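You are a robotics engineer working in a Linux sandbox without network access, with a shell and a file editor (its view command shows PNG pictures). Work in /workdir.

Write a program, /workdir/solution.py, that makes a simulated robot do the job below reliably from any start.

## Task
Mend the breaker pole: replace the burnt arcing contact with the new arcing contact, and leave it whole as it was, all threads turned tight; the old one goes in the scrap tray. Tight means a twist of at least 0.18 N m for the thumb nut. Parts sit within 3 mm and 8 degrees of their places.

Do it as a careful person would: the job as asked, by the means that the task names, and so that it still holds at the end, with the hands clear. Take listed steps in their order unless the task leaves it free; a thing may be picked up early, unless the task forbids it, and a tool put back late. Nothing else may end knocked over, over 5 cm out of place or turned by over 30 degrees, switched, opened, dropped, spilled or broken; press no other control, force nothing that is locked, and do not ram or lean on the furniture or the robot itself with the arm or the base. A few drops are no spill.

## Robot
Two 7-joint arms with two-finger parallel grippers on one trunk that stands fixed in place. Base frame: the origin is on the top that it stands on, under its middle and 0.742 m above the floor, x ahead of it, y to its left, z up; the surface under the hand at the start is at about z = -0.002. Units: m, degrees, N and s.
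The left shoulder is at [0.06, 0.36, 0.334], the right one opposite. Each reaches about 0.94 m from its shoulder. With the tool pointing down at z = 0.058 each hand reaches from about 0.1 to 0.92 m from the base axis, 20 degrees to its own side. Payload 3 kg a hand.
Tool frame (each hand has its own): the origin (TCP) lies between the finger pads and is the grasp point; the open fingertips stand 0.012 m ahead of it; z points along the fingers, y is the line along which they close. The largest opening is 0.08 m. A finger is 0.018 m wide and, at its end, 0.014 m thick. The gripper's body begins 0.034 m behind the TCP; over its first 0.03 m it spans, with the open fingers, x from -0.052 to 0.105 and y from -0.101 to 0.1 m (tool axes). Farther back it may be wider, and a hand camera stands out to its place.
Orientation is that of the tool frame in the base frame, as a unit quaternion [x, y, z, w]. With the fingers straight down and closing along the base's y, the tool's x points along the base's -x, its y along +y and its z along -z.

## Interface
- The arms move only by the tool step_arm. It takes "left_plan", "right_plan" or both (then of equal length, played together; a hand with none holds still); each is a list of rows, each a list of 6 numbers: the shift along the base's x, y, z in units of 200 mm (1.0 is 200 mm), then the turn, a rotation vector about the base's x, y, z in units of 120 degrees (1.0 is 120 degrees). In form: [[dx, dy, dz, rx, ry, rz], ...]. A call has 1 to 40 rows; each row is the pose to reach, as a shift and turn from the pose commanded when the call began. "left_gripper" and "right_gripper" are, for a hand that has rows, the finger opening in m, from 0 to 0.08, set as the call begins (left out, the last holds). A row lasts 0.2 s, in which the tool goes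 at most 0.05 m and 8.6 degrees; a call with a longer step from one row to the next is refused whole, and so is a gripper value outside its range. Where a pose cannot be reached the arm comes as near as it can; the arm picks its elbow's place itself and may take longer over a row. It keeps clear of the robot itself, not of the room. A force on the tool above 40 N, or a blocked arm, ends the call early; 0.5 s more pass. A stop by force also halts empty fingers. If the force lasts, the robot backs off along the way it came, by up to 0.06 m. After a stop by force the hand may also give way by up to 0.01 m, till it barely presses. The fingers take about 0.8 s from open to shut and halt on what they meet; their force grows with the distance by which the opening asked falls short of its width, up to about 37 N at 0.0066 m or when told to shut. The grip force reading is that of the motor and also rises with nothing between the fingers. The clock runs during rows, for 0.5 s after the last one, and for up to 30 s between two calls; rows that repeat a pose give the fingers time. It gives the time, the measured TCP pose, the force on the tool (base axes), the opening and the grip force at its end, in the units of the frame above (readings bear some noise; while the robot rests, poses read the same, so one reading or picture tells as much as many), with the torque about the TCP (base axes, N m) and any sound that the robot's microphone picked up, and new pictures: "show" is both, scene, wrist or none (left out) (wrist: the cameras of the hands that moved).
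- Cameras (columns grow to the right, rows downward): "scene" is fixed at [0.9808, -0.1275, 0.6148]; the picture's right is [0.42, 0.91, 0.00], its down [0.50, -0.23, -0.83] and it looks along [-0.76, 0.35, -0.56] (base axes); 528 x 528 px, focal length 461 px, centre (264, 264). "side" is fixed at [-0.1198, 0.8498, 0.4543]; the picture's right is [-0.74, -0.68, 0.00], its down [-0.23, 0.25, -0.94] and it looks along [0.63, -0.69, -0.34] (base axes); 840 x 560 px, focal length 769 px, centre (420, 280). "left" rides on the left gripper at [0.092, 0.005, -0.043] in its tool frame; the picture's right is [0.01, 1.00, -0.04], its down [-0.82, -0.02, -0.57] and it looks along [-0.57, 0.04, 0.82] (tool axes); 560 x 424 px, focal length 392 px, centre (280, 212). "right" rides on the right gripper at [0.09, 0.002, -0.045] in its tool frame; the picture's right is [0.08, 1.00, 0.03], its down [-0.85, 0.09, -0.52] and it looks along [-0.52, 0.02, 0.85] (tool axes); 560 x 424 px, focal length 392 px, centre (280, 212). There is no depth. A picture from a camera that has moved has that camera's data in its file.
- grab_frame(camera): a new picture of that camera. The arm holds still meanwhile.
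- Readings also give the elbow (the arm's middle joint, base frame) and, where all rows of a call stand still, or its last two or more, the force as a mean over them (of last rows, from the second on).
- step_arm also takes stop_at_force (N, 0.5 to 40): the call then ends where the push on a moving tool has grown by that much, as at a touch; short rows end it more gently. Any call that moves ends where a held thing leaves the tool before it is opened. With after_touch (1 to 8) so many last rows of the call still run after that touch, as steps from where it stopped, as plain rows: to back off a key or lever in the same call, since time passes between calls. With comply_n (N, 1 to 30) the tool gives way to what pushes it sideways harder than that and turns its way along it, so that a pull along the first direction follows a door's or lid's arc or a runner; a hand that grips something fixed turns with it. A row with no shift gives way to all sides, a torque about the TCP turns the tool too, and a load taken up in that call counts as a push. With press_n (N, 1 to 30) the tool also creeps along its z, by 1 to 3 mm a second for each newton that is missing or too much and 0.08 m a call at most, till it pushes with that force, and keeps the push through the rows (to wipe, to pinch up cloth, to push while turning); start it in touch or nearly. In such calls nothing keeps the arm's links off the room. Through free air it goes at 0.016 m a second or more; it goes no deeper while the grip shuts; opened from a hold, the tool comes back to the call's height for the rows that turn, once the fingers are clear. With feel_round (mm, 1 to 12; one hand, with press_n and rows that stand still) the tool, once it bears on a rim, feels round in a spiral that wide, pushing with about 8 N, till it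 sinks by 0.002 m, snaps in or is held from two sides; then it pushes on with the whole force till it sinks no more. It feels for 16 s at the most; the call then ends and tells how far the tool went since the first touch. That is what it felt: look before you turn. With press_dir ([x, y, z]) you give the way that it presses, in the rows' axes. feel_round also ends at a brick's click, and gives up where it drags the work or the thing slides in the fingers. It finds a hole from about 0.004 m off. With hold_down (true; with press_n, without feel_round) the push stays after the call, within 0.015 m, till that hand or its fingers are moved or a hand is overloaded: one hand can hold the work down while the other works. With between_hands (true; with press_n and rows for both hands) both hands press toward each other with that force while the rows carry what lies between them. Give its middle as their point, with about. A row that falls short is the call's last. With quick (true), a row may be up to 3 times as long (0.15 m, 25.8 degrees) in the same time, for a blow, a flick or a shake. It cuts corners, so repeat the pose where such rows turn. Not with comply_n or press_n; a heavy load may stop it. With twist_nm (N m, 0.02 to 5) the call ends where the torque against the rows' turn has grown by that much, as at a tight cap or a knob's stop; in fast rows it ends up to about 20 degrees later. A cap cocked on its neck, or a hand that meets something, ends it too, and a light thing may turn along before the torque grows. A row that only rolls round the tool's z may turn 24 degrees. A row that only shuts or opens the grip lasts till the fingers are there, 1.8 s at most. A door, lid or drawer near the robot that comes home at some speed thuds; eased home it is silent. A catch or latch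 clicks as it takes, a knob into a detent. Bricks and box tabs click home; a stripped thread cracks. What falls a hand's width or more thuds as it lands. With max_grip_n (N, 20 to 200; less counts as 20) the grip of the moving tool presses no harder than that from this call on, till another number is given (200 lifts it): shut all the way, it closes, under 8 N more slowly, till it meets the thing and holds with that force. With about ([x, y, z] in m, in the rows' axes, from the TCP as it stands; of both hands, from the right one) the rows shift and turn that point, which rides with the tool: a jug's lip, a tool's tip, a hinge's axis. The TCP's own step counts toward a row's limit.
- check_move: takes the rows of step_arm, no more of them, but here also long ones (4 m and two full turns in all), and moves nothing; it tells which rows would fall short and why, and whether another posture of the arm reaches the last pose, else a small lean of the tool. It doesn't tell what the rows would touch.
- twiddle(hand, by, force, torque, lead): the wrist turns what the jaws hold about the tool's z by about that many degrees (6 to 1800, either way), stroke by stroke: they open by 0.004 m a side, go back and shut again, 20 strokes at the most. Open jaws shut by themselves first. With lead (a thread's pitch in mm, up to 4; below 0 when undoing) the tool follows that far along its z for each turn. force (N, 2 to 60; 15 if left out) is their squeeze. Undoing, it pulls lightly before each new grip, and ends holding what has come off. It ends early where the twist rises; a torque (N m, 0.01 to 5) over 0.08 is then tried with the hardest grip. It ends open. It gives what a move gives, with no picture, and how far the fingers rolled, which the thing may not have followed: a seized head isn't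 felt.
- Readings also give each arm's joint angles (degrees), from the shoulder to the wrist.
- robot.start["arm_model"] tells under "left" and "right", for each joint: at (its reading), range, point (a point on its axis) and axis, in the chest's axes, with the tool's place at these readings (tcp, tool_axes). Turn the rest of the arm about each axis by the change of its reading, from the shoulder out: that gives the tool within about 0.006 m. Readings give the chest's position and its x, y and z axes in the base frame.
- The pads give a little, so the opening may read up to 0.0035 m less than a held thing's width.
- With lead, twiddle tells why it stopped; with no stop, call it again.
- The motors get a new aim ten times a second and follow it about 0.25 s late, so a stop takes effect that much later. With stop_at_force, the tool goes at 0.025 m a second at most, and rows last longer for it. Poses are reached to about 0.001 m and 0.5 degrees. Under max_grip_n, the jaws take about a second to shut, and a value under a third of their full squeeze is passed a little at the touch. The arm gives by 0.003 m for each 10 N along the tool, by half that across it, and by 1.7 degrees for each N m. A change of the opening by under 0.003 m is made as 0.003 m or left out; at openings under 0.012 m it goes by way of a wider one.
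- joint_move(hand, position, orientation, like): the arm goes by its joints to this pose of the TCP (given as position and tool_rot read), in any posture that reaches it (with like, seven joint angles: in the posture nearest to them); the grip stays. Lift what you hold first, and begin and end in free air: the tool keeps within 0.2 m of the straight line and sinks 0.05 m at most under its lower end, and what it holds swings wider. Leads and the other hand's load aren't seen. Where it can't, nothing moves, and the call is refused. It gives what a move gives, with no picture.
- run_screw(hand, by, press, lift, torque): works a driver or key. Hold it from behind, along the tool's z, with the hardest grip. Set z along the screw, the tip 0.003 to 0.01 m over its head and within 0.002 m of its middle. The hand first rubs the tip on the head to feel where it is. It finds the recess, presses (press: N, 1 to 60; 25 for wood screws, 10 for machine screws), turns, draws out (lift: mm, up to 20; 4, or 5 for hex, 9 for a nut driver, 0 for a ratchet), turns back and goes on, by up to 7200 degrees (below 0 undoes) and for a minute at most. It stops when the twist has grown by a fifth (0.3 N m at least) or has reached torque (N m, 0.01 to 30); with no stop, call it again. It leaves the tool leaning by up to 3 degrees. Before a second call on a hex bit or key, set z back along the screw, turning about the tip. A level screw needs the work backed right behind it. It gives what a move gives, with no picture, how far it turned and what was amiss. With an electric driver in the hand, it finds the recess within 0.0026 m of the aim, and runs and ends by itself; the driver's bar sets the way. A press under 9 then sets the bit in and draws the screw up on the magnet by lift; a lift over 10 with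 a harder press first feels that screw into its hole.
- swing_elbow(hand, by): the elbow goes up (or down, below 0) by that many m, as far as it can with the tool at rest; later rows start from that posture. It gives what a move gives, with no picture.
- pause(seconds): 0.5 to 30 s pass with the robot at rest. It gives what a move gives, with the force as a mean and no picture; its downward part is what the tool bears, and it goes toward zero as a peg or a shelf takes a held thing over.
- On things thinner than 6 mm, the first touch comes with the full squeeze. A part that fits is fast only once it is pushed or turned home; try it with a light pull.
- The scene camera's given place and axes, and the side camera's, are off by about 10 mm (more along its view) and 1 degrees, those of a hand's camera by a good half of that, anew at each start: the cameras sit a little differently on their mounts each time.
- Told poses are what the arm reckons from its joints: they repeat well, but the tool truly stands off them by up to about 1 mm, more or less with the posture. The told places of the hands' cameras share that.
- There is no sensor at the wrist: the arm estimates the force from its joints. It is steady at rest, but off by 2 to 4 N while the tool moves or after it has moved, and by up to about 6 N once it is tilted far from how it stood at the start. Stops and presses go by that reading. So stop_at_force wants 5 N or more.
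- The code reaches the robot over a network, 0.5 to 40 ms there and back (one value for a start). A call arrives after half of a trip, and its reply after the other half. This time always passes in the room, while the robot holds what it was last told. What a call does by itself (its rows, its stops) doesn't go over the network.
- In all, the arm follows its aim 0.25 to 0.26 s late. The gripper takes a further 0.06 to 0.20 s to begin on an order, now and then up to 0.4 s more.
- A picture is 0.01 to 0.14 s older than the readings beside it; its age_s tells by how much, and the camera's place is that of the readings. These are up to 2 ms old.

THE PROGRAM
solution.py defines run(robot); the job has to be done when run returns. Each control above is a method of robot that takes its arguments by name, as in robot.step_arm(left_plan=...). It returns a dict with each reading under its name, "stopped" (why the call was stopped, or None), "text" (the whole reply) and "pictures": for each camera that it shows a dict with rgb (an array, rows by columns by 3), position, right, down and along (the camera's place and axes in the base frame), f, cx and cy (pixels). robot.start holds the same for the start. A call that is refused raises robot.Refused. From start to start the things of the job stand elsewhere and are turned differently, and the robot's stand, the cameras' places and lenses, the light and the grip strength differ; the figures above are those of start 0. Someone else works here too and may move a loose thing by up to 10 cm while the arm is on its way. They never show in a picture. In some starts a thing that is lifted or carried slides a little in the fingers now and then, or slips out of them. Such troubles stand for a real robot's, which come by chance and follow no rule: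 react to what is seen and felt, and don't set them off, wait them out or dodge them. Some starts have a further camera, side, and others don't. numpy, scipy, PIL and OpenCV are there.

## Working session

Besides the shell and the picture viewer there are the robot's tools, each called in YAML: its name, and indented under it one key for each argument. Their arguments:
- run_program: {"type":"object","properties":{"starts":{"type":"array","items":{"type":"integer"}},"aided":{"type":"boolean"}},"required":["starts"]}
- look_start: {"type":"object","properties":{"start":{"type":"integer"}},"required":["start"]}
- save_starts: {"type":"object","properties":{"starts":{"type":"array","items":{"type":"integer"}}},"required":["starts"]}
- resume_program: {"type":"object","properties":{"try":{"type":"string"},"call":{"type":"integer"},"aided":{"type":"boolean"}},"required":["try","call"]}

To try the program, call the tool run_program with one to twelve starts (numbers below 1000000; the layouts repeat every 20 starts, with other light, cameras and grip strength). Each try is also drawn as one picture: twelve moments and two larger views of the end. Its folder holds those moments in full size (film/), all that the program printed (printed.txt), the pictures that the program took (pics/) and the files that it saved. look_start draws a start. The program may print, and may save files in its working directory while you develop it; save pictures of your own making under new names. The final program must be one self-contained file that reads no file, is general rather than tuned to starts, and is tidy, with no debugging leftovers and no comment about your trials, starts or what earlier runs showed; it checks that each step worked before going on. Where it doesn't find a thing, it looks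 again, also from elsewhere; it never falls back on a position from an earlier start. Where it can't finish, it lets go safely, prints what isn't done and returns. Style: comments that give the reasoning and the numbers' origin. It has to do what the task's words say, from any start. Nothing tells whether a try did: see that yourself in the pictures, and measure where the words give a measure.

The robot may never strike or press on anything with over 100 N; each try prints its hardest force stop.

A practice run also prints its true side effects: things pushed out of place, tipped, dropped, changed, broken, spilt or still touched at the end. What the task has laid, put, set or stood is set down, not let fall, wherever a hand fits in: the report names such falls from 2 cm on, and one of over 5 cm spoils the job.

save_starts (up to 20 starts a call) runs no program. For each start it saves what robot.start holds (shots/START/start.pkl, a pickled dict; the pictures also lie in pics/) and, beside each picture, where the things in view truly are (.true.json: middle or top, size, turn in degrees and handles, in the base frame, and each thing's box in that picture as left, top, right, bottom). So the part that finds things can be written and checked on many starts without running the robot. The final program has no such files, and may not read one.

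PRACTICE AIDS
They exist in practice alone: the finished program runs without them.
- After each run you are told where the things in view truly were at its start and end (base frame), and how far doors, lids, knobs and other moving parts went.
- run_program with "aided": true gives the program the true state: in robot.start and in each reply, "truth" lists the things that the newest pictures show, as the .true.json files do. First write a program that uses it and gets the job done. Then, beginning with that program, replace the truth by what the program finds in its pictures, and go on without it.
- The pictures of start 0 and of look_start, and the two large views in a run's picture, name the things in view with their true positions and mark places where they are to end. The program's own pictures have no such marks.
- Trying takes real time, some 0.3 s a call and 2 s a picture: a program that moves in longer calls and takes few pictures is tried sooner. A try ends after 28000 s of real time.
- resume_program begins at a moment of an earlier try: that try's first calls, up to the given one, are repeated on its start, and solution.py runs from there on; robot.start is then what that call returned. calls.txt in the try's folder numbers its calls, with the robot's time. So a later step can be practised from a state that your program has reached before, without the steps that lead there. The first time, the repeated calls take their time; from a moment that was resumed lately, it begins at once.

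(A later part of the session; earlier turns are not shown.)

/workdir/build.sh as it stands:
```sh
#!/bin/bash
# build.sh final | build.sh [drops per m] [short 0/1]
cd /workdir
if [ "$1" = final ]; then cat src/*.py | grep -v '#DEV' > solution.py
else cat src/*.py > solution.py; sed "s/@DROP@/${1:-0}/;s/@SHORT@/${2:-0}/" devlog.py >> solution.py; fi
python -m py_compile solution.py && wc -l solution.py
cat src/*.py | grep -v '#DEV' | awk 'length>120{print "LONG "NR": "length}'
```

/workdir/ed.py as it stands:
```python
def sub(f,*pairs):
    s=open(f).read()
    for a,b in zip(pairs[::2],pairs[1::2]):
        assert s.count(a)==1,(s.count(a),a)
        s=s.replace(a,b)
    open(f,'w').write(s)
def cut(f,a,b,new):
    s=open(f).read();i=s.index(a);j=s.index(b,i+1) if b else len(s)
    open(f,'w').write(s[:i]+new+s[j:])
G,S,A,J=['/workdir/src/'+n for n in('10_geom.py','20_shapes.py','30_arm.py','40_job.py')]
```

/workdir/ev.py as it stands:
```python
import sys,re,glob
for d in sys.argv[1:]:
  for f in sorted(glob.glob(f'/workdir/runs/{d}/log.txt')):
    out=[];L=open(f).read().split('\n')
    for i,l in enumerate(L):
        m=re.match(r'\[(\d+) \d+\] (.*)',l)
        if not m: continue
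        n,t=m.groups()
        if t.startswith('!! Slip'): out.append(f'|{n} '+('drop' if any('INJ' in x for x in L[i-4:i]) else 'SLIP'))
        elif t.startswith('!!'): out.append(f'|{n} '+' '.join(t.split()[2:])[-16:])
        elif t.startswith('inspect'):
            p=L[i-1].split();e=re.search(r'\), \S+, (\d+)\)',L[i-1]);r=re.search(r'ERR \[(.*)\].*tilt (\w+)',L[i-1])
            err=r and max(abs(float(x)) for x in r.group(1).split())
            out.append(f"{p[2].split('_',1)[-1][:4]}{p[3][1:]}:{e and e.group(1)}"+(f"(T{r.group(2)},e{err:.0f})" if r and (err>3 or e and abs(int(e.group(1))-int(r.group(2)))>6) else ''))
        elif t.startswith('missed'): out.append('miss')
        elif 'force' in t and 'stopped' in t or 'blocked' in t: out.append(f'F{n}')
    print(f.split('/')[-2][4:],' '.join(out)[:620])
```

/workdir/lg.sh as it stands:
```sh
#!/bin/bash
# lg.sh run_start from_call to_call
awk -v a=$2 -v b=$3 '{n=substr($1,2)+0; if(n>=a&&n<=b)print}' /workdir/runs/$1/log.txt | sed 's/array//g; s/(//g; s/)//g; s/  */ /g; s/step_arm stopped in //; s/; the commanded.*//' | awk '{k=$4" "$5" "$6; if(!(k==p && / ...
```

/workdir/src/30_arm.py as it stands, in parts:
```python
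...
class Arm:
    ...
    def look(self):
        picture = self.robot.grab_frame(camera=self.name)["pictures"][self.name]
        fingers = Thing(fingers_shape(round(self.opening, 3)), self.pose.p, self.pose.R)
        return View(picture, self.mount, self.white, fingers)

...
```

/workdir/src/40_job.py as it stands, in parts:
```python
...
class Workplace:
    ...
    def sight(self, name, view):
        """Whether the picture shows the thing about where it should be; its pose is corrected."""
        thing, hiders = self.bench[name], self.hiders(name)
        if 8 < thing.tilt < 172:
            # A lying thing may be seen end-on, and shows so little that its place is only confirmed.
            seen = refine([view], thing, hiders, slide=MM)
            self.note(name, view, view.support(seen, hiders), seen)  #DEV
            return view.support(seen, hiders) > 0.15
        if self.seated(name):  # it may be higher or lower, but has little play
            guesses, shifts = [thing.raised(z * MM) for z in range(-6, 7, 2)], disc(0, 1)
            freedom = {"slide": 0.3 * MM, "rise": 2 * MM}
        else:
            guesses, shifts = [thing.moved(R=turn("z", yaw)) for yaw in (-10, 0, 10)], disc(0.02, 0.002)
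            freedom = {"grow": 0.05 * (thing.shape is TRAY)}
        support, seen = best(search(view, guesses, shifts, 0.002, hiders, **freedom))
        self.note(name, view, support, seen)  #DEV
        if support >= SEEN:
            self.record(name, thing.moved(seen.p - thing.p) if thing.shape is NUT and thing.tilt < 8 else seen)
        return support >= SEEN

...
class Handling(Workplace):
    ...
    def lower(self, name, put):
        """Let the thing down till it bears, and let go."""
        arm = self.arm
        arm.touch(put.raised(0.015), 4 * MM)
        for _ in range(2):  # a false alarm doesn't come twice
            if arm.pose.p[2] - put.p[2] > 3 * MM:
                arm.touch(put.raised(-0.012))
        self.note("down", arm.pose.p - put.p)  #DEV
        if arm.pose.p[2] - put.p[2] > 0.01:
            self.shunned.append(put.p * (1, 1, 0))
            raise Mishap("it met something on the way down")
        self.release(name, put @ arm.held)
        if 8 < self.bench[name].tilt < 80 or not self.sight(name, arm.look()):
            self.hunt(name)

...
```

run_program:
  starts: [24,25,27,28,31,32,33,36,40,41,42,57]
  aided: false

```text
start 24: the program ran to its end; ended at 1231 s after 739 calls; force stops 0; side effects: none; picture: runs/026_start24/film.png
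truly, at the start (base frame, m): arcing contact middle [0.208, 0.163, 0.015], turned -78.0 degrees; arc hood middle [0.37, 0.065, 0.074], turned -85.0 degrees; thumb nut middle [0.364, 0.133, 0.059], turned -176.0 degrees; thumb nut middle [0.376, -0.004, 0.057], turned -85.0 degrees; pole scrap top [0.442, -0.185, -0.005], turned -98.0 degrees; leaflet middle [0.569, 0.179, 0.118], turned -66.0 degrees; scrap tray middle [0.442, -0.185, 0.007], turned -98.0 degrees
truly, at the end (base frame, m): arcing contact middle [0.37, 0.065, 0.052], turned -85.0 degrees; arc hood middle [0.37, 0.065, 0.074], turned -85.0 degrees; thumb nut middle [0.364, 0.133, 0.057], turned -68.0 degrees; thumb nut middle [0.376, -0.004, 0.057], turned -86.0 degrees; burnt arcing contact middle [0.444, -0.182, 0.019], turned -99.0 degrees; pole scrap top [0.442, -0.185, -0.005], turned -98.0 degrees
calls 739 clock 1231 pics 47 real 1378 cpu 68

start 25: the program ran to its end; ended at 1166 s after 699 calls; force stops 0; side effects: none; picture: runs/026_start25/film.png
truly, at the start (base frame, m): arcing contact middle [0.344, 0.299, 0.02], turned 63.0 degrees; arc hood middle [0.337, 0.021, 0.078], turned -93.0 degrees; thumb nut middle [0.341, 0.089, 0.062], turned -15.0 degrees; thumb nut middle [0.334, -0.047, 0.061], turned 67.0 degrees; pole scrap top [0.327, -0.252, 0.0], turned -109.0 degrees; leaflet middle [0.588, 0.045, 0.123], turned -96.0 degrees; scrap tray middle [0.327, -0.252, 0.012], turned -109.0 degrees
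truly, at the end (base frame, m): arcing contact middle [0.337, 0.022, 0.056], turned 87.0 degrees; arc hood middle [0.338, 0.022, 0.078], turned -93.0 degrees; thumb nut middle [0.341, 0.089, 0.061], turned -21.0 degrees; thumb nut middle [0.334, -0.047, 0.061], turned -53.0 degrees; burnt arcing contact middle [0.327, -0.252, 0.024], turned -110.0 degrees; pole scrap top [0.327, -0.252, 0.0], turned -109.0 degrees
calls 699 clock 1166 pics 51 real 1287 cpu 77

start 27: the program ran to its end; ended at 1187 s after 717 calls; force stops 0; side effects: none; picture: runs/026_start27/film.png
truly, at the start (base frame, m): arcing contact middle [0.236, 0.318, 0.017], turned 118.0 degrees; arc hood middle [0.298, -0.019, 0.074], turned -88.0 degrees; thumb nut middle [0.296, 0.048, 0.058], turned -88.0 degrees; thumb nut middle [0.301, -0.087, 0.058], turned -135.0 degrees; pole scrap top [0.353, -0.281, -0.003], turned -100.0 degrees; leaflet middle [0.554, 0.059, 0.12], turned -104.0 degrees; scrap tray middle [0.353, -0.281, 0.008], turned -100.0 degrees
truly, at the end (base frame, m): arcing contact middle [0.298, -0.019, 0.053], turned 92.0 degrees; arc hood middle [0.298, -0.019, 0.074], turned -87.0 degrees; thumb nut middle [0.296, 0.048, 0.058], turned -112.0 degrees; thumb nut middle [0.301, -0.087, 0.058], turned -73.0 degrees; burnt arcing contact middle [0.353, -0.281, 0.021], turned -100.0 degrees; pole scrap top [0.353, -0.281, -0.003], turned -100.0 degrees
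calls 717 clock 1187 pics 47 real 1303 cpu 68

start 28: the program ran to its end; ended at 1372 s after 828 calls; force stops 0; side effects: none; picture: runs/026_start28/film.png
truly, at the start (base frame, m): arcing contact middle [0.331, 0.168, 0.023], turned 102.0 degrees; arc hood middle [0.363, -0.014, 0.084], turned -95.0 degrees; thumb nut middle [0.369, 0.057, 0.066], turned -95.0 degrees; thumb nut middle [0.357, -0.085, 0.067], turned 114.0 degrees; pole scrap top [0.352, -0.288, 0.002], turned -83.0 degrees; leaflet middle [0.631, -0.055, 0.137], turned -107.0 degrees; scrap tray middle [0.352, -0.288, 0.013], turned -83.0 degrees
truly, at the end (base frame, m): arcing contact middle [0.363, -0.015, 0.061], turned 85.0 degrees; arc hood middle [0.362, -0.015, 0.084], turned -95.0 degrees; thumb nut middle [0.369, 0.057, 0.066], turned -96.0 degrees; thumb nut middle [0.357, -0.085, 0.066], turned -67.0 degrees; burnt arcing contact middle [0.352, -0.287, 0.027], turned -82.0 degrees; pole scrap top [0.352, -0.288, 0.002], turned -83.0 degrees
calls 828 clock 1372 pics 51 real 1477 cpu 75

start 31: the program ran to its end; ended at 1221 s after 738 calls; force stops 0; side effects: none; picture: runs/026_start31/film.png
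truly, at the start (base frame, m): arcing contact middle [0.297, 0.087, 0.017], turned -149.0 degrees; arc hood middle [0.357, -0.043, 0.075], turned -89.0 degrees; thumb nut middle [0.356, 0.024, 0.059], turned 75.0 degrees; thumb nut middle [0.358, -0.111, 0.059], turned 103.0 degrees; pole scrap top [0.403, -0.287, -0.003], turned -78.0 degrees; leaflet middle [0.603, 0.095, 0.129], turned -83.0 degrees; scrap tray middle [0.403, -0.287, 0.008], turned -78.0 degrees
truly, at the end (base frame, m): arcing contact middle [0.358, -0.044, 0.053], turned -89.0 degrees; arc hood middle [0.357, -0.043, 0.075], turned -89.0 degrees; thumb nut middle [0.356, 0.024, 0.058], turned -85.0 degrees; thumb nut middle [0.358, -0.111, 0.058], turned -55.0 degrees; burnt arcing contact middle [0.399, -0.286, 0.021], turned -78.0 degrees; pole scrap top [0.403, -0.287, -0.003], turned -78.0 degrees
calls 738 clock 1221 pics 47 real 1329 cpu 69

start 32: the program ran to its end; ended at 1155 s after 693 calls; force stops 0; side effects: none; picture: runs/026_start32/film.png
truly, at the start (base frame, m): arcing contact middle [0.34, 0.353, 0.02], turned -152.0 degrees; arc hood middle [0.372, 0.161, 0.076], turned -86.0 degrees; thumb nut middle [0.367, 0.227, 0.06], turned -86.0 degrees; thumb nut middle [0.377, 0.096, 0.061], turned -59.0 degrees; pole scrap top [0.429, -0.113, 0.001], turned -67.0 degrees; leaflet middle [0.627, 0.249, 0.13], turned -73.0 degrees; scrap tray middle [0.429, -0.113, 0.012], turned -67.0 degrees
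truly, at the end (base frame, m): arcing contact middle [0.372, 0.161, 0.055], turned 94.0 degrees; arc hood middle [0.372, 0.162, 0.076], turned -86.0 degrees; thumb nut middle [0.367, 0.227, 0.06], turned -84.0 degrees; thumb nut middle [0.377, 0.096, 0.06], turned -41.0 degrees; burnt arcing contact middle [0.427, -0.115, 0.024], turned -67.0 degrees; pole scrap top [0.429, -0.113, 0.001], turned -67.0 degrees
calls 693 clock 1155 pics 47 real 1291 cpu 69

start 33: the program ran to its end; ended at 1236 s after 729 calls; force stops 0; side effects: none; picture: runs/026_start33/film.png
truly, at the start (base frame, m): arcing contact middle [0.279, 0.113, 0.021], turned 60.0 degrees; arc hood middle [0.353, 0.013, 0.076], turned -94.0 degrees; thumb nut middle [0.358, 0.077, 0.061], turned -13.0 degrees; thumb nut middle [0.348, -0.051, 0.061], turned 98.0 degrees; pole scrap top [0.345, -0.242, 0.002], turned -90.0 degrees; leaflet middle [0.537, 0.074, 0.139], turned -97.0 degrees; scrap tray middle [0.345, -0.242, 0.014], turned -90.0 degrees
truly, at the end (base frame, m): arcing contact middle [0.353, 0.012, 0.055], turned 86.0 degrees; arc hood middle [0.353, 0.013, 0.076], turned -95.0 degrees; thumb nut middle [0.358, 0.077, 0.06], turned 0.0 degrees; thumb nut middle [0.348, -0.051, 0.06], turned -57.0 degrees; burnt arcing contact middle [0.345, -0.243, 0.025], turned -90.0 degrees; pole scrap top [0.345, -0.242, 0.002], turned -90.0 degrees
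calls 729 clock 1236 pics 51 real 1368 cpu 73

start 36: the program ran to its end; ended at 1091 s after 647 calls; force stops 0; side effects: none; picture: runs/026_start36/film.png
truly, at the start (base frame, m): arcing contact middle [0.467, 0.236, 0.015], turned 161.0 degrees; arc hood middle [0.37, 0.181, 0.074], turned -85.0 degrees; thumb nut middle [0.364, 0.249, 0.058], turned -53.0 degrees; thumb nut middle [0.376, 0.113, 0.057], turned 157.0 degrees; pole scrap top [0.33, 0.016, -0.005], turned -35.0 degrees; leaflet middle [0.64, 0.146, 0.13], turned -91.0 degrees; scrap tray middle [0.33, 0.016, 0.006], turned -35.0 degrees
truly, at the end (base frame, m): arcing contact middle [0.37, 0.182, 0.052], turned 95.0 degrees; arc hood middle [0.37, 0.181, 0.074], turned -85.0 degrees; thumb nut middle [0.364, 0.249, 0.057], turned -95.0 degrees; thumb nut middle [0.376, 0.113, 0.057], turned -85.0 degrees; burnt arcing contact middle [0.332, 0.015, 0.019], turned -79.0 degrees; pole scrap top [0.33, 0.016, -0.005], turned -35.0 degrees
calls 647 clock 1091 pics 47 real 1227 cpu 69

start 40: the program ran to its end; ended at 1224 s after 754 calls; force stops 0; side effects: none; picture: runs/026_start40/film.png
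truly, at the start (base frame, m): arcing contact middle [0.266, 0.347, 0.022], turned 10.0 degrees; arc hood middle [0.341, 0.145, 0.079], turned -88.0 degrees; thumb nut middle [0.339, 0.212, 0.062], turned -88.0 degrees; thumb nut middle [0.344, 0.078, 0.062], turned -88.0 degrees; pole scrap top [0.372, -0.115, 0.002], turned -105.0 degrees; leaflet middle [0.625, 0.045, 0.124], turned -80.0 degrees; scrap tray middle [0.372, -0.115, 0.013], turned -105.0 degrees
truly, at the end (base frame, m): arcing contact middle [0.341, 0.145, 0.057], turned -88.0 degrees; arc hood middle [0.341, 0.146, 0.079], turned -88.0 degrees; thumb nut middle [0.339, 0.212, 0.062], turned -103.0 degrees; thumb nut middle [0.344, 0.078, 0.062], turned -91.0 degrees; burnt arcing contact middle [0.371, -0.115, 0.025], turned -105.0 degrees; pole scrap top [0.372, -0.115, 0.002], turned -105.0 degrees
calls 754 clock 1224 pics 48 real 1395 cpu 66

start 41: the program ran to its end; ended at 1322 s after 776 calls; force stops 0; side effects: none; picture: runs/026_start41/film.png
truly, at the start (base frame, m): arcing contact middle [0.267, 0.182, 0.023], turned -28.0 degrees; arc hood middle [0.27, -0.001, 0.086], turned -83.0 degrees; thumb nut middle [0.261, 0.072, 0.069], turned 65.0 degrees; thumb nut middle [0.278, -0.074, 0.067], turned -83.0 degrees; pole scrap top [0.335, -0.281, 0.001], turned -87.0 degrees; leaflet middle [0.537, -0.021, 0.123], turned -67.0 degrees; scrap tray middle [0.335, -0.281, 0.013], turned -87.0 degrees
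truly, at the end (base frame, m): arcing contact middle [0.269, -0.001, 0.062], turned -83.0 degrees; arc hood middle [0.269, -0.001, 0.086], turned -83.0 degrees; thumb nut middle [0.261, 0.072, 0.067], turned -91.0 degrees; thumb nut middle [0.278, -0.074, 0.067], turned -42.0 degrees; burnt arcing contact middle [0.332, -0.281, 0.027], turned -87.0 degrees; pole scrap top [0.335, -0.281, 0.001], turned -87.0 degrees
calls 776 clock 1322 pics 59 real 1441 cpu 107

start 42: the program ran to its end; ended at 1736 s after 1071 calls; force stops 0; side effects: none; picture: runs/026_start42/film.png
truly, at the start (base frame, m): arcing contact middle [0.327, 0.151, 0.013], turned 95.0 degrees; arc hood middle [0.269, -0.043, 0.069], turned -96.0 degrees; thumb nut middle [0.276, 0.023, 0.053], turned -5.0 degrees; thumb nut middle [0.263, -0.108, 0.054], turned -124.0 degrees; pole scrap top [0.275, -0.296, -0.006], turned -92.0 degrees; leaflet middle [0.537, -0.103, 0.13], turned -102.0 degrees
truly, at the end (base frame, m): arcing contact middle [0.269, -0.043, 0.048], turned 84.0 degrees; arc hood middle [0.269, -0.042, 0.069], turned -96.0 degrees; thumb nut middle [0.276, 0.023, 0.053], turned -38.0 degrees; thumb nut middle [0.263, -0.108, 0.053], turned -97.0 degrees; burnt arcing contact middle [0.29, -0.296, 0.017], turned -85.0 degrees; pole scrap top [0.275, -0.296, -0.006], turned -92.0 degrees
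calls 1071 clock 1736 pics 97 real 1820 cpu 170

start 57: the program ran to its end; ended at 1299 s after 768 calls; force stops 0; side effects: none; picture: runs/026_start57/film.png
truly, at the start (base frame, m): arcing contact middle [0.238, 0.348, 0.013], turned -102.0 degrees; arc hood middle [0.37, 0.1, 0.069], turned -84.0 degrees; thumb nut middle [0.363, 0.164, 0.053], turned 157.0 degrees; thumb nut middle [0.376, 0.035, 0.054], turned 38.0 degrees; pole scrap top [0.432, -0.154, -0.006], turned -94.0 degrees; leaflet middle [0.594, 0.21, 0.13], turned -103.0 degrees; scrap tray middle [0.432, -0.154, 0.005], turned -94.0 degrees
truly, at the end (base frame, m): arcing contact middle [0.37, 0.1, 0.048], turned 96.0 degrees; arc hood middle [0.369, 0.1, 0.069], turned -84.0 degrees; thumb nut middle [0.363, 0.164, 0.053], turned -64.0 degrees; thumb nut middle [0.376, 0.035, 0.053], turned -48.0 degrees; burnt arcing contact middle [0.43, -0.156, 0.017], turned -93.0 degrees; pole scrap top [0.432, -0.154, -0.006], turned -94.0 degrees
calls 768 clock 1299 pics 47 real 1428 cpu 67
```

```bash
cd /workdir; python ev.py '026_*'; grep -h "bare" runs/026_*/log.txt | awk '{print $4}' | sort -n | uniq -c | tr '\n' ';'; echo; for d in runs/026_*; do tail -n 3 $d/log.txt | grep -E "tray|burnt" | awk '{printf "%s %s  ", $3, $4}'; echo; done; grep -E ">>|!!|plan |inspect [0-9]" runs/026_start42/log.txt | cut -c1-130
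```

```text
start24 
start25 |544 SLIP left.86:0
start27 miss
start28 |651 n't where it was left.96:0
start31 
start32 
start33 |560 dn't close on it left.95:0
start36 
start40 
start41 |253 SLIP righ.90:0 miss |419 SLIP hood.92:70 |478 SLIP hood.94:0
start42 miss |441 dn't close on it righ.94:0 |606 SLIP left.93:180 |657 n't where it was left.75:90 |695 SLIP left.90:180 |727 doesn't reach it left.89:180 left.95:180 left.78:90 left.87:0
start57 
     56 0;      1 62;
33_tray 1.00  34_burnt_contact 0.93  >> scrap  
37_tray 1.00  38_burnt_contact 0.92  >> scrap  
33_tray 1.00  34_burnt_contact 0.93  >> scrap  
37_tray 0.95  38_burnt_contact 0.87  >> scrap  
33_tray 0.99  34_burnt_contact 0.94  >> scrap  
33_tray 0.99  34_burnt_contact 0.98  >> scrap  
37_tray 0.96  38_burnt_contact 0.94  >> scrap  
33_tray 1.00  34_burnt_contact 0.93  >> scrap  
34_tray 1.00  35_burnt_contact 0.92  >> scrap  
45_tray 0.98  46_burnt_contact 0.91  >> scrap  
83_tray 1.00  84_burnt_contact 0.83  >> scrap  
33_tray 0.99  34_burnt_contact 0.96  >> scrap  
[79 141] >> take_off left nut
[80 141] plan 2.3s left nut left ('take yaw -96 tilt 0', 'put', array([410., 330.,   8.]), -96, 0, 0.016)
[165 287] plan 0.1s left nut left ('take yaw -71 tilt 0', 'put', array([410., 330.,   7.]), -71, 0, 0.016)
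[174 304] >> take_off right nut
[178 312] plan 1.9s right nut right ('take yaw 84 tilt 0', 'put', array([ 440., -420.,    8.]), 84, 0, 0.016)
[259 455] plan 0.1s right nut right ('take yaw 109 tilt 0', 'put', array([ 440., -420.,    7.]), 109, 0, 0.016)
[269 474] >> take_off hood
[270 474] plan 1.3s hood right ('take yaw -6 tilt 0', 'put', array([320., 300.,  36.]), 39, 0, 0.016)
[284 498] plan 0.1s hood right ('take yaw -6 tilt 0', 'put', array([321., 300.,  36.]), 39, 0, 0.016)
[293 517] >> take_off keeper
[294 517] plan 1.5s keeper right ('take yaw -6 tilt 0', 'put', array([230., 150.,   5.]), -6, 0, 0.016)
[308 540] plan 0.1s keeper right ('take yaw -6 tilt 0', 'put', array([230., 150.,   5.]), -6, 0, 0.016)
[317 555] >> scrap burnt contact
[322 566] plan 1.4s burnt contact left ('take yaw 174 tilt 0', 'put', array([ 291., -295.,   32.]), -175, 0, 0.016)
[337 590] plan 0.1s burnt contact left ('take yaw 173 tilt 0', 'put', array([ 291., -295.,   32.]), -175, 0, 0.016)
[348 607] >> put_on new contact
[349 607] plan 1.0s new contact left ('take yaw 4 tilt 0', 'put', array([269., -42.,  63.]), -6, 0, 0.016)
[373 649] >> put_on keeper
[378 659] plan 0.9s keeper right ('take yaw -6 tilt 0', 'put', array([269., -42.,  54.]), -6, 0, 0.016)
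[402 702] >> put_on hood
[403 702] plan 0.6s hood right ('take yaw 39 tilt 0', 'put', array([270., -42.,  85.]), -6, 0, 0.016)
[428 741] >> put_on right nut
[429 741] plan 1.0s right nut right ('take yaw 79 tilt 0', 'put', array([ 263., -107.,   63.]), 84, 0, 0.016)
[441 760] !! Mishap the fingers didn't close on it
[441 760] >> hunt right nut
[459 780] inspect 3.6s True
[459 780] >> put_on right nut
[460 780] plan 1.0s right nut right ('take yaw 112 tilt 0', 'put', array([ 263., -107.,   63.]), 84, 0, 0.016)
[587 995] >> put_on left nut
[592 1005] plan 1.8s left nut left ('take yaw -101 tilt 0', 'put', array([277.,  23.,  63.]), -96, 0, 0.016)
[606 1025] !! Slip it slipped out of the fingers
[607 1026] >> hunt left nut
[624 1043] inspect 2.8s True
[624 1043] >> put_on left nut
[625 1043] plan 4.8s left nut left ('take yaw -91 tilt 20', 'put', array([550., 322.,   7.]), -91, 52, 0.016)
[640 1071] plan 0.1s left nut left ('take yaw -82 tilt 20', 'put', array([451., 422.,   7.]), -82, 52, 0.016)
[650 1088] >> put_on left nut
[651 1088] plan 1.4s left nut left ('take yaw 98 tilt 0', 'put', array([549., 434.,   8.]), 98, 0, 0.016)
[657 1101] !! Mishap it isn't where it was
[657 1101] >> hunt left nut
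[675 1124] inspect 15.0s True
[675 1124] >> put_on left nut
[676 1124] plan 1.5s left nut left ('take yaw -81 tilt 20', 'put', array([551., 427.,   6.]), -81, 50, 0.016)
[690 1159] plan 0.1s left nut left ('take yaw -81 tilt 20', 'put', array([551., 426.,   6.]), -81, 50, 0.016)
[695 1169] !! Slip it slipped out of the fingers
[696 1170] >> hunt left nut
[713 1187] inspect 3.0s True
[713 1187] >> put_on left nut
[715 1187] plan 2.8s left nut left ('take yaw 60 tilt 20', 'put', array([350., 388.,   7.]), 90, 52, 0.016)
[727 1205] !! Mishap the arm doesn't reach it
[727 1205] >> hunt left nut
[745 1227] inspect 3.1s True
[745 1227] >> put_on left nut
[746 1227] plan 2.6s left nut left ('take yaw -90 tilt 20', 'put', array([346., 223.,   7.]), -120, 52, 0.016)
[761 1253] plan 0.1s left nut left ('take yaw -77 tilt 20', 'put', array([346., 223.,   6.]), -122, 52, 0.016)
[770 1271] >> hunt left nut
[788 1288] inspect 3.2s True
[788 1288] >> put_on left nut
[789 1288] plan 5.8s left nut left ('take yaw -91 tilt 47', 'put', array([404., 337.,   7.]), -121, 25, 0.016)
[803 1316] plan 0.1s left nut left ('take yaw -94 tilt 47', 'put', array([456., 335.,   6.]), -139, 25, 0.016)
[813 1334] >> put_on left nut
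[814 1334] plan 1.7s left nut left ('take yaw -139 tilt 0', 'put', array([546., 280.,   8.]), 176, 0, 0.016)
[826 1350] plan 0.1s left nut left ('take yaw -139 tilt 0', 'put', array([545., 280.,   8.]), 176, 0, 0.016)
[836 1367] >> put_on left nut
[837 1367] plan 1.3s left nut left ('take yaw -4 tilt 0', 'put', array([496., 430.,   8.]), -4, 0, 0.016)
[850 1387] plan 0.1s left nut left ('take yaw -4 tilt 0', 'put', array([496., 430.,   8.]), -4, 0, 0.016)
[860 1404] >> put_on left nut
[861 1404] plan 1.3s left nut left ('take yaw -4 tilt 0', 'put', array([400., 434.,   8.]), -94, 0, 0.016)
[870 1418] plan 0.1s left nut left ('take yaw -4 tilt 1', 'put', array([400., 434.,   8.]), -94, 1, 0.016)
[880 1435] >> hunt left nut
[897 1453] inspect 16.7s True
[897 1453] >> put_on left nut
[898 1453] plan 1.3s left nut left ('take yaw 86 tilt 47', 'put', array([447., 228.,   6.]), 41, 23, 0.016)
[911 1487] plan 0.4s left nut left ('take yaw 86 tilt 47', 'put', array([453., 230.,   6.]), 176, 23, 0.016)
[921 1511] >> hunt left nut
[938 1528] inspect 3.2s True
[938 1528] >> put_on left nut
[939 1528] plan 2.0s left nut left ('take yaw -89 tilt 0', 'put', array([276.,  23.,  63.]), -96, 0, 0.016)
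[1067 1726] >> scrap burnt contact
```

View /workdir/runs/026_start42/film.png

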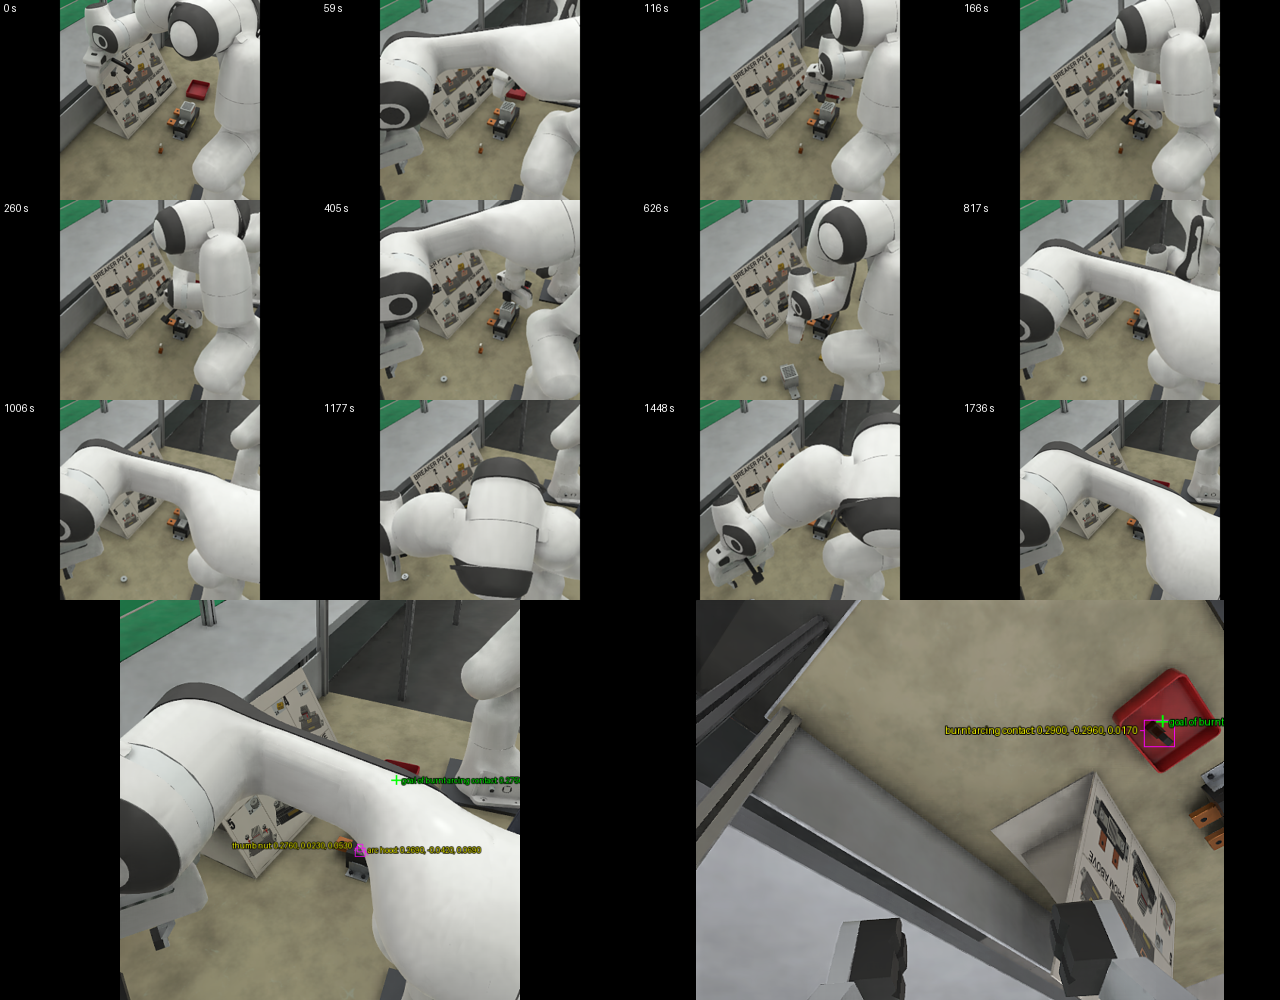

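```bash
cd /workdir && ./lg.sh 026_start42 620 940 150 | grep -v "touch\|>> \|inspect [0-9]" ; ls runs/026_start42/*.png | sed -n 38,80p | xargs -n1 basename | tr '\n' ' '
```

```text
[624 1043] 35_left_nut 0.93 [448.8, 325.3, 5.9], -1.3, 180 inspect
[625 1043] plan 4.8s left nut left 'take yaw -91 tilt 20', 'put', [550., 322., 7.], -91, 52, 0.016
[633 1062] 38_left_nut 0.92 [449.2, 326.3, 5.9], -81.3, 180 
[640 1071] plan 0.1s left nut left 'take yaw -82 tilt 20', 'put', [451., 422., 7.], -82, 52, 0.016
[645 1078] 39_held 0.80 [451. , 422.4, 86.7], -81.5, 108 [-0.21 -0.28 0.53] 0.8 [-0.21 -0.28 0.53]
[645 1078] bare 0
[647 1086] down [-0.75 -0.4 2.09]
[650 1088] 40_left_nut 0.19 [450.5, 422.1, 6.6], -78.5, 108 
[651 1088] plan 1.4s left nut left 'take yaw 98 tilt 0', 'put', [549., 434., 8.], 98, 0, 0.016
[657 1101] 41_left_nut 0.15 [451.3, 422.4, 6.6], -82.7, 108 
[657 1101] !! Mishap it isn't where it was
[675 1124] 42_left_nut 0.75 [441.3, 416.5, 3.7], 98.7, 90 inspect
[676 1124] plan 1.5s left nut left 'take yaw -81 tilt 20', 'put', [551., 427., 6.], -81, 50, 0.016
[684 1151] 45_left_nut 0.86 [440.8, 416.8, 3.7], -82.2, 90 
[690 1159] plan 0.1s left nut left 'take yaw -81 tilt 20', 'put', [551., 426., 6.], -81, 50, 0.016
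[694 1165] 46_held 0.91 [550.1, 428. , 71.6], -81.4, 21 [ 0.41 2.12 -0.9 ] 0.91 [ 0.41 2.12 -0.9 ]
[694 1165] bare 0
[695 1169] row 13 left hand: the held thing left the tool
[695 1169] !! Slip it slipped out of the fingers
[713 1187] 47_left_nut 0.90 [556.1, 364.6, 5.9], -0.0, 180 inspect
[715 1187] plan 2.8s left nut left 'take yaw 60 tilt 20', 'put', [350., 388., 7.], 90, 52, 0.016
[722 1201] 50_left_nut 0.90 [555.5, 363.5, 5.9], 70.1, 180 
[723 1202] step_arm left hand out of reach, approached as far as the arm can: row 1 row 1: joint 1, 3, 7 at its end 1 is at the shoulder; short by 0.0
[724 1203] step_arm left hand out of reach, approached as far as the arm can: row 1 row 1: joint 1, 3, 7 at its end 1 is at the shoulder; short by 0.0
[725 1204] step_arm left hand out of reach, approached as far as the arm can: row 1 row 1: joint 1, 3, 7 at its end 1 is at the shoulder; short by 0.0
[726 1205] step_arm left hand out of reach, approached as far as the arm can: row 1 row 1: joint 1, 3, 7 at its end 1 is at the shoulder; short by 0.0
[727 1205] step_arm left hand out of reach, approached as far as the arm can: row 1 row 1: joint 1, 3, 7 at its end 1 is at the shoulder; short by 0.0
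[727 1205] !! Mishap the arm doesn't reach it
[745 1227] 51_left_nut 0.89 [556.1, 364.3, 5.9], -0.4, 180 inspect
[746 1227] plan 2.6s left nut left 'take yaw -90 tilt 20', 'put', [346., 223., 7.], -120, 52, 0.016
[754 1244] 54_left_nut 0.90 [556.5, 365.7, 5.9], -77.5, 180 
[761 1253] plan 0.1s left nut left 'take yaw -77 tilt 20', 'put', [346., 223., 6.], -122, 52, 0.016
[765 1260] 55_held 0.80 [345.6, 223.2, 86.6], -122.4, 108 [-0.35 -0.56 0.06] 0.8 [-0.35 -0.56 0.06]
[765 1260] bare 0
[767 1268] down [-0.24 -0.04 2.52]
[770 1271] 56_left_nut 0.11 [345.5, 223.5, 6.6], -120.2, 108 
[788 1288] 57_left_nut 0.95 [357.1, 244.6, 5.9], -1.0, 180 inspect
[789 1288] plan 5.8s left nut left 'take yaw -91 tilt 47', 'put', [404., 337., 7.], -121, 25, 0.016
[796 1307] 60_left_nut 1.00 [357.3, 244.5, 5.9], -94.2, 180 
[803 1316] plan 0.1s left nut left 'take yaw -94 tilt 47', 'put', [456., 335., 6.], -139, 25, 0.016
[808 1323] 61_held 0.67 [455.4, 334. , 86.6], -139.2, 110 [-0.07 -0.14 1.75] 0.67 [-0.07 -0.14 1.75]
[808 1323] bare 0
[810 1331] down [-0.09 -0.32 0.71]
[813 1334] 62_left_nut 0.18 [454.9, 334.7, 6.5], -135.1, 108 
[814 1334] plan 1.7s left nut left 'take yaw -139 tilt 0', 'put', [546., 280., 8.], 176, 0, 0.016
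[819 1341] 63_left_nut 0.25 [456.2, 334.5, 6.5], -146.5, 108 
[826 1350] plan 0.1s left nut left 'take yaw -139 tilt 0', 'put', [545., 280., 8.], 176, 0, 0.016
[831 1356] 64_held 0.21 [556.8, 280.2, 86.6], 175.9, 108 [-0.35 -0.56 0.21] 0.21 [-0.35 -0.56 0.21]
[831 1356] bare 0
[833 1364] down [-0.27 0.19 0.08]
[836 1367] 65_left_nut 0.27 [556.5, 280. , 6.6], 176.6, 108 
[837 1367] plan 1.3s left nut left 'take yaw -4 tilt 0', 'put', [496., 430., 8.], -4, 0, 0.016
[843 1378] 66_left_nut 0.22 [557.3, 279.5, 6.6], 177.4, 108 
[850 1387] plan 0.1s left nut left 'take yaw -4 tilt 0', 'put', [496., 430., 8.], -4, 0, 0.016
[855 1393] 67_held 0.67 [507. , 429.2, 87. ], 176.1, 108 [-0.23 -0.23 0.1 ] 0.67 [-0.23 -0.23 0.1 ]
[855 1393] bare 0
[857 1401] down [-0.53 -0.51 -0.18]
[860 1404] 68_left_nut 0.25 [506.7, 429.2, 6.6], 172.9, 108 
[861 1404] plan 1.3s left nut left 'take yaw -4 tilt 0', 'put', [400., 434., 8.], -94, 0, 0.016
[866 1411] 69_left_nut 0.17 [507.5, 429.7, 6.6], 174.0, 108 
[870 1418] plan 0.1s left nut left 'take yaw -4 tilt 1', 'put', [400., 434., 8.], -94, 1, 0.016
[875 1425] 70_held 0.86 [398.8, 422.3, 85.8], 86.2, 108 [-0.01 0.1 0.26] 0.86 [-0.01 0.1 0.26]
[875 1425] bare 0
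[877 1432] down [-0.78 0.27 0.39]
[880 1435] 71_left_nut 0.10 [399.7, 422.7, 6.7], 83.1, 109 
[897 1453] 72_left_nut 0.78 [407.9, 418.9, 4. ], 86.0, 90 inspect
[898 1453] plan 1.3s left nut left 'take yaw 86 tilt 47', 'put', [447., 228., 6.], 41, 23, 0.016
[905 1480] 75_left_nut 0.55 [407.8, 419. , 4. ], 87.1, 90 
[911 1487] plan 0.4s left nut left 'take yaw 86 tilt 47', 'put', [453., 230., 6.], 176, 23, 0.016
[917 1500] 76_held 0.39 [452.6, 229.4, 72.8], 176.4, 19 [-0.03 0.06 -1.36] 0.39 [-0.03 0.06 -1.36]
[917 1500] bare 0
[919 1508] down [0.47 0.33 1.64]
[938 1528] 77_left_nut 0.87 [452.5, 230.3, -9.6], 1.1, 0 inspect
[939 1528] plan 2.0s left nut left 'take yaw -89 tilt 0', 'put', [276., 23., 63.], -96, 0, 0.016
38_left_nut.png 39_held.png 40_left_nut.png 41_left_nut.png 42_left_nut.png 43_left_nut.png 44_left_nut.png 45_left_nut.png 46_held.png 47_left_nut.png 48_left_nut.png 49_left_nut.png 50_left_nut.png 51_left_nut.png 52_left_nut.png 53_left_nut.png 54_left_nut.png 55_held.png 56_left_nut.png 57_left_nut.png 58_left_nut.png 59_left_nut.png 60_left_nut.png 61_held.png 62_left_nut.png 63_left_nut.png 64_held.png 65_left_nut.png 66_left_nut.png 67_held.png 68_left_nut.png 69_left_nut.png 70_held.png 71_left_nut.png 72_left_nut.png 73_left_nut.png 74_left_nut.png 75_left_nut.png 76_held.png 77_left_nut.png 78_left_nut.png 79_left_nut.png 80_left_nut.png 
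```

```bash
cd /workdir && python - <<'E'
from ed import *
sub(J,'''        if 8 < self.bench[name].tilt < 80 or not self.sight(name, arm.look()):
''','''        if self.bench[name].tilt > 8 or not self.sight(name, arm.look()):  # let go at a tilt, it drops and may roll
''',
'''            # A lying thing may be seen end-on, and shows so little that its place is only confirmed.
''','''            # A lying thing may be seen end-on: too little to better its pose, but enough to tell it from bare bench.
''')
E
./build.sh 0 0
```

```text
1732 solution.py
```

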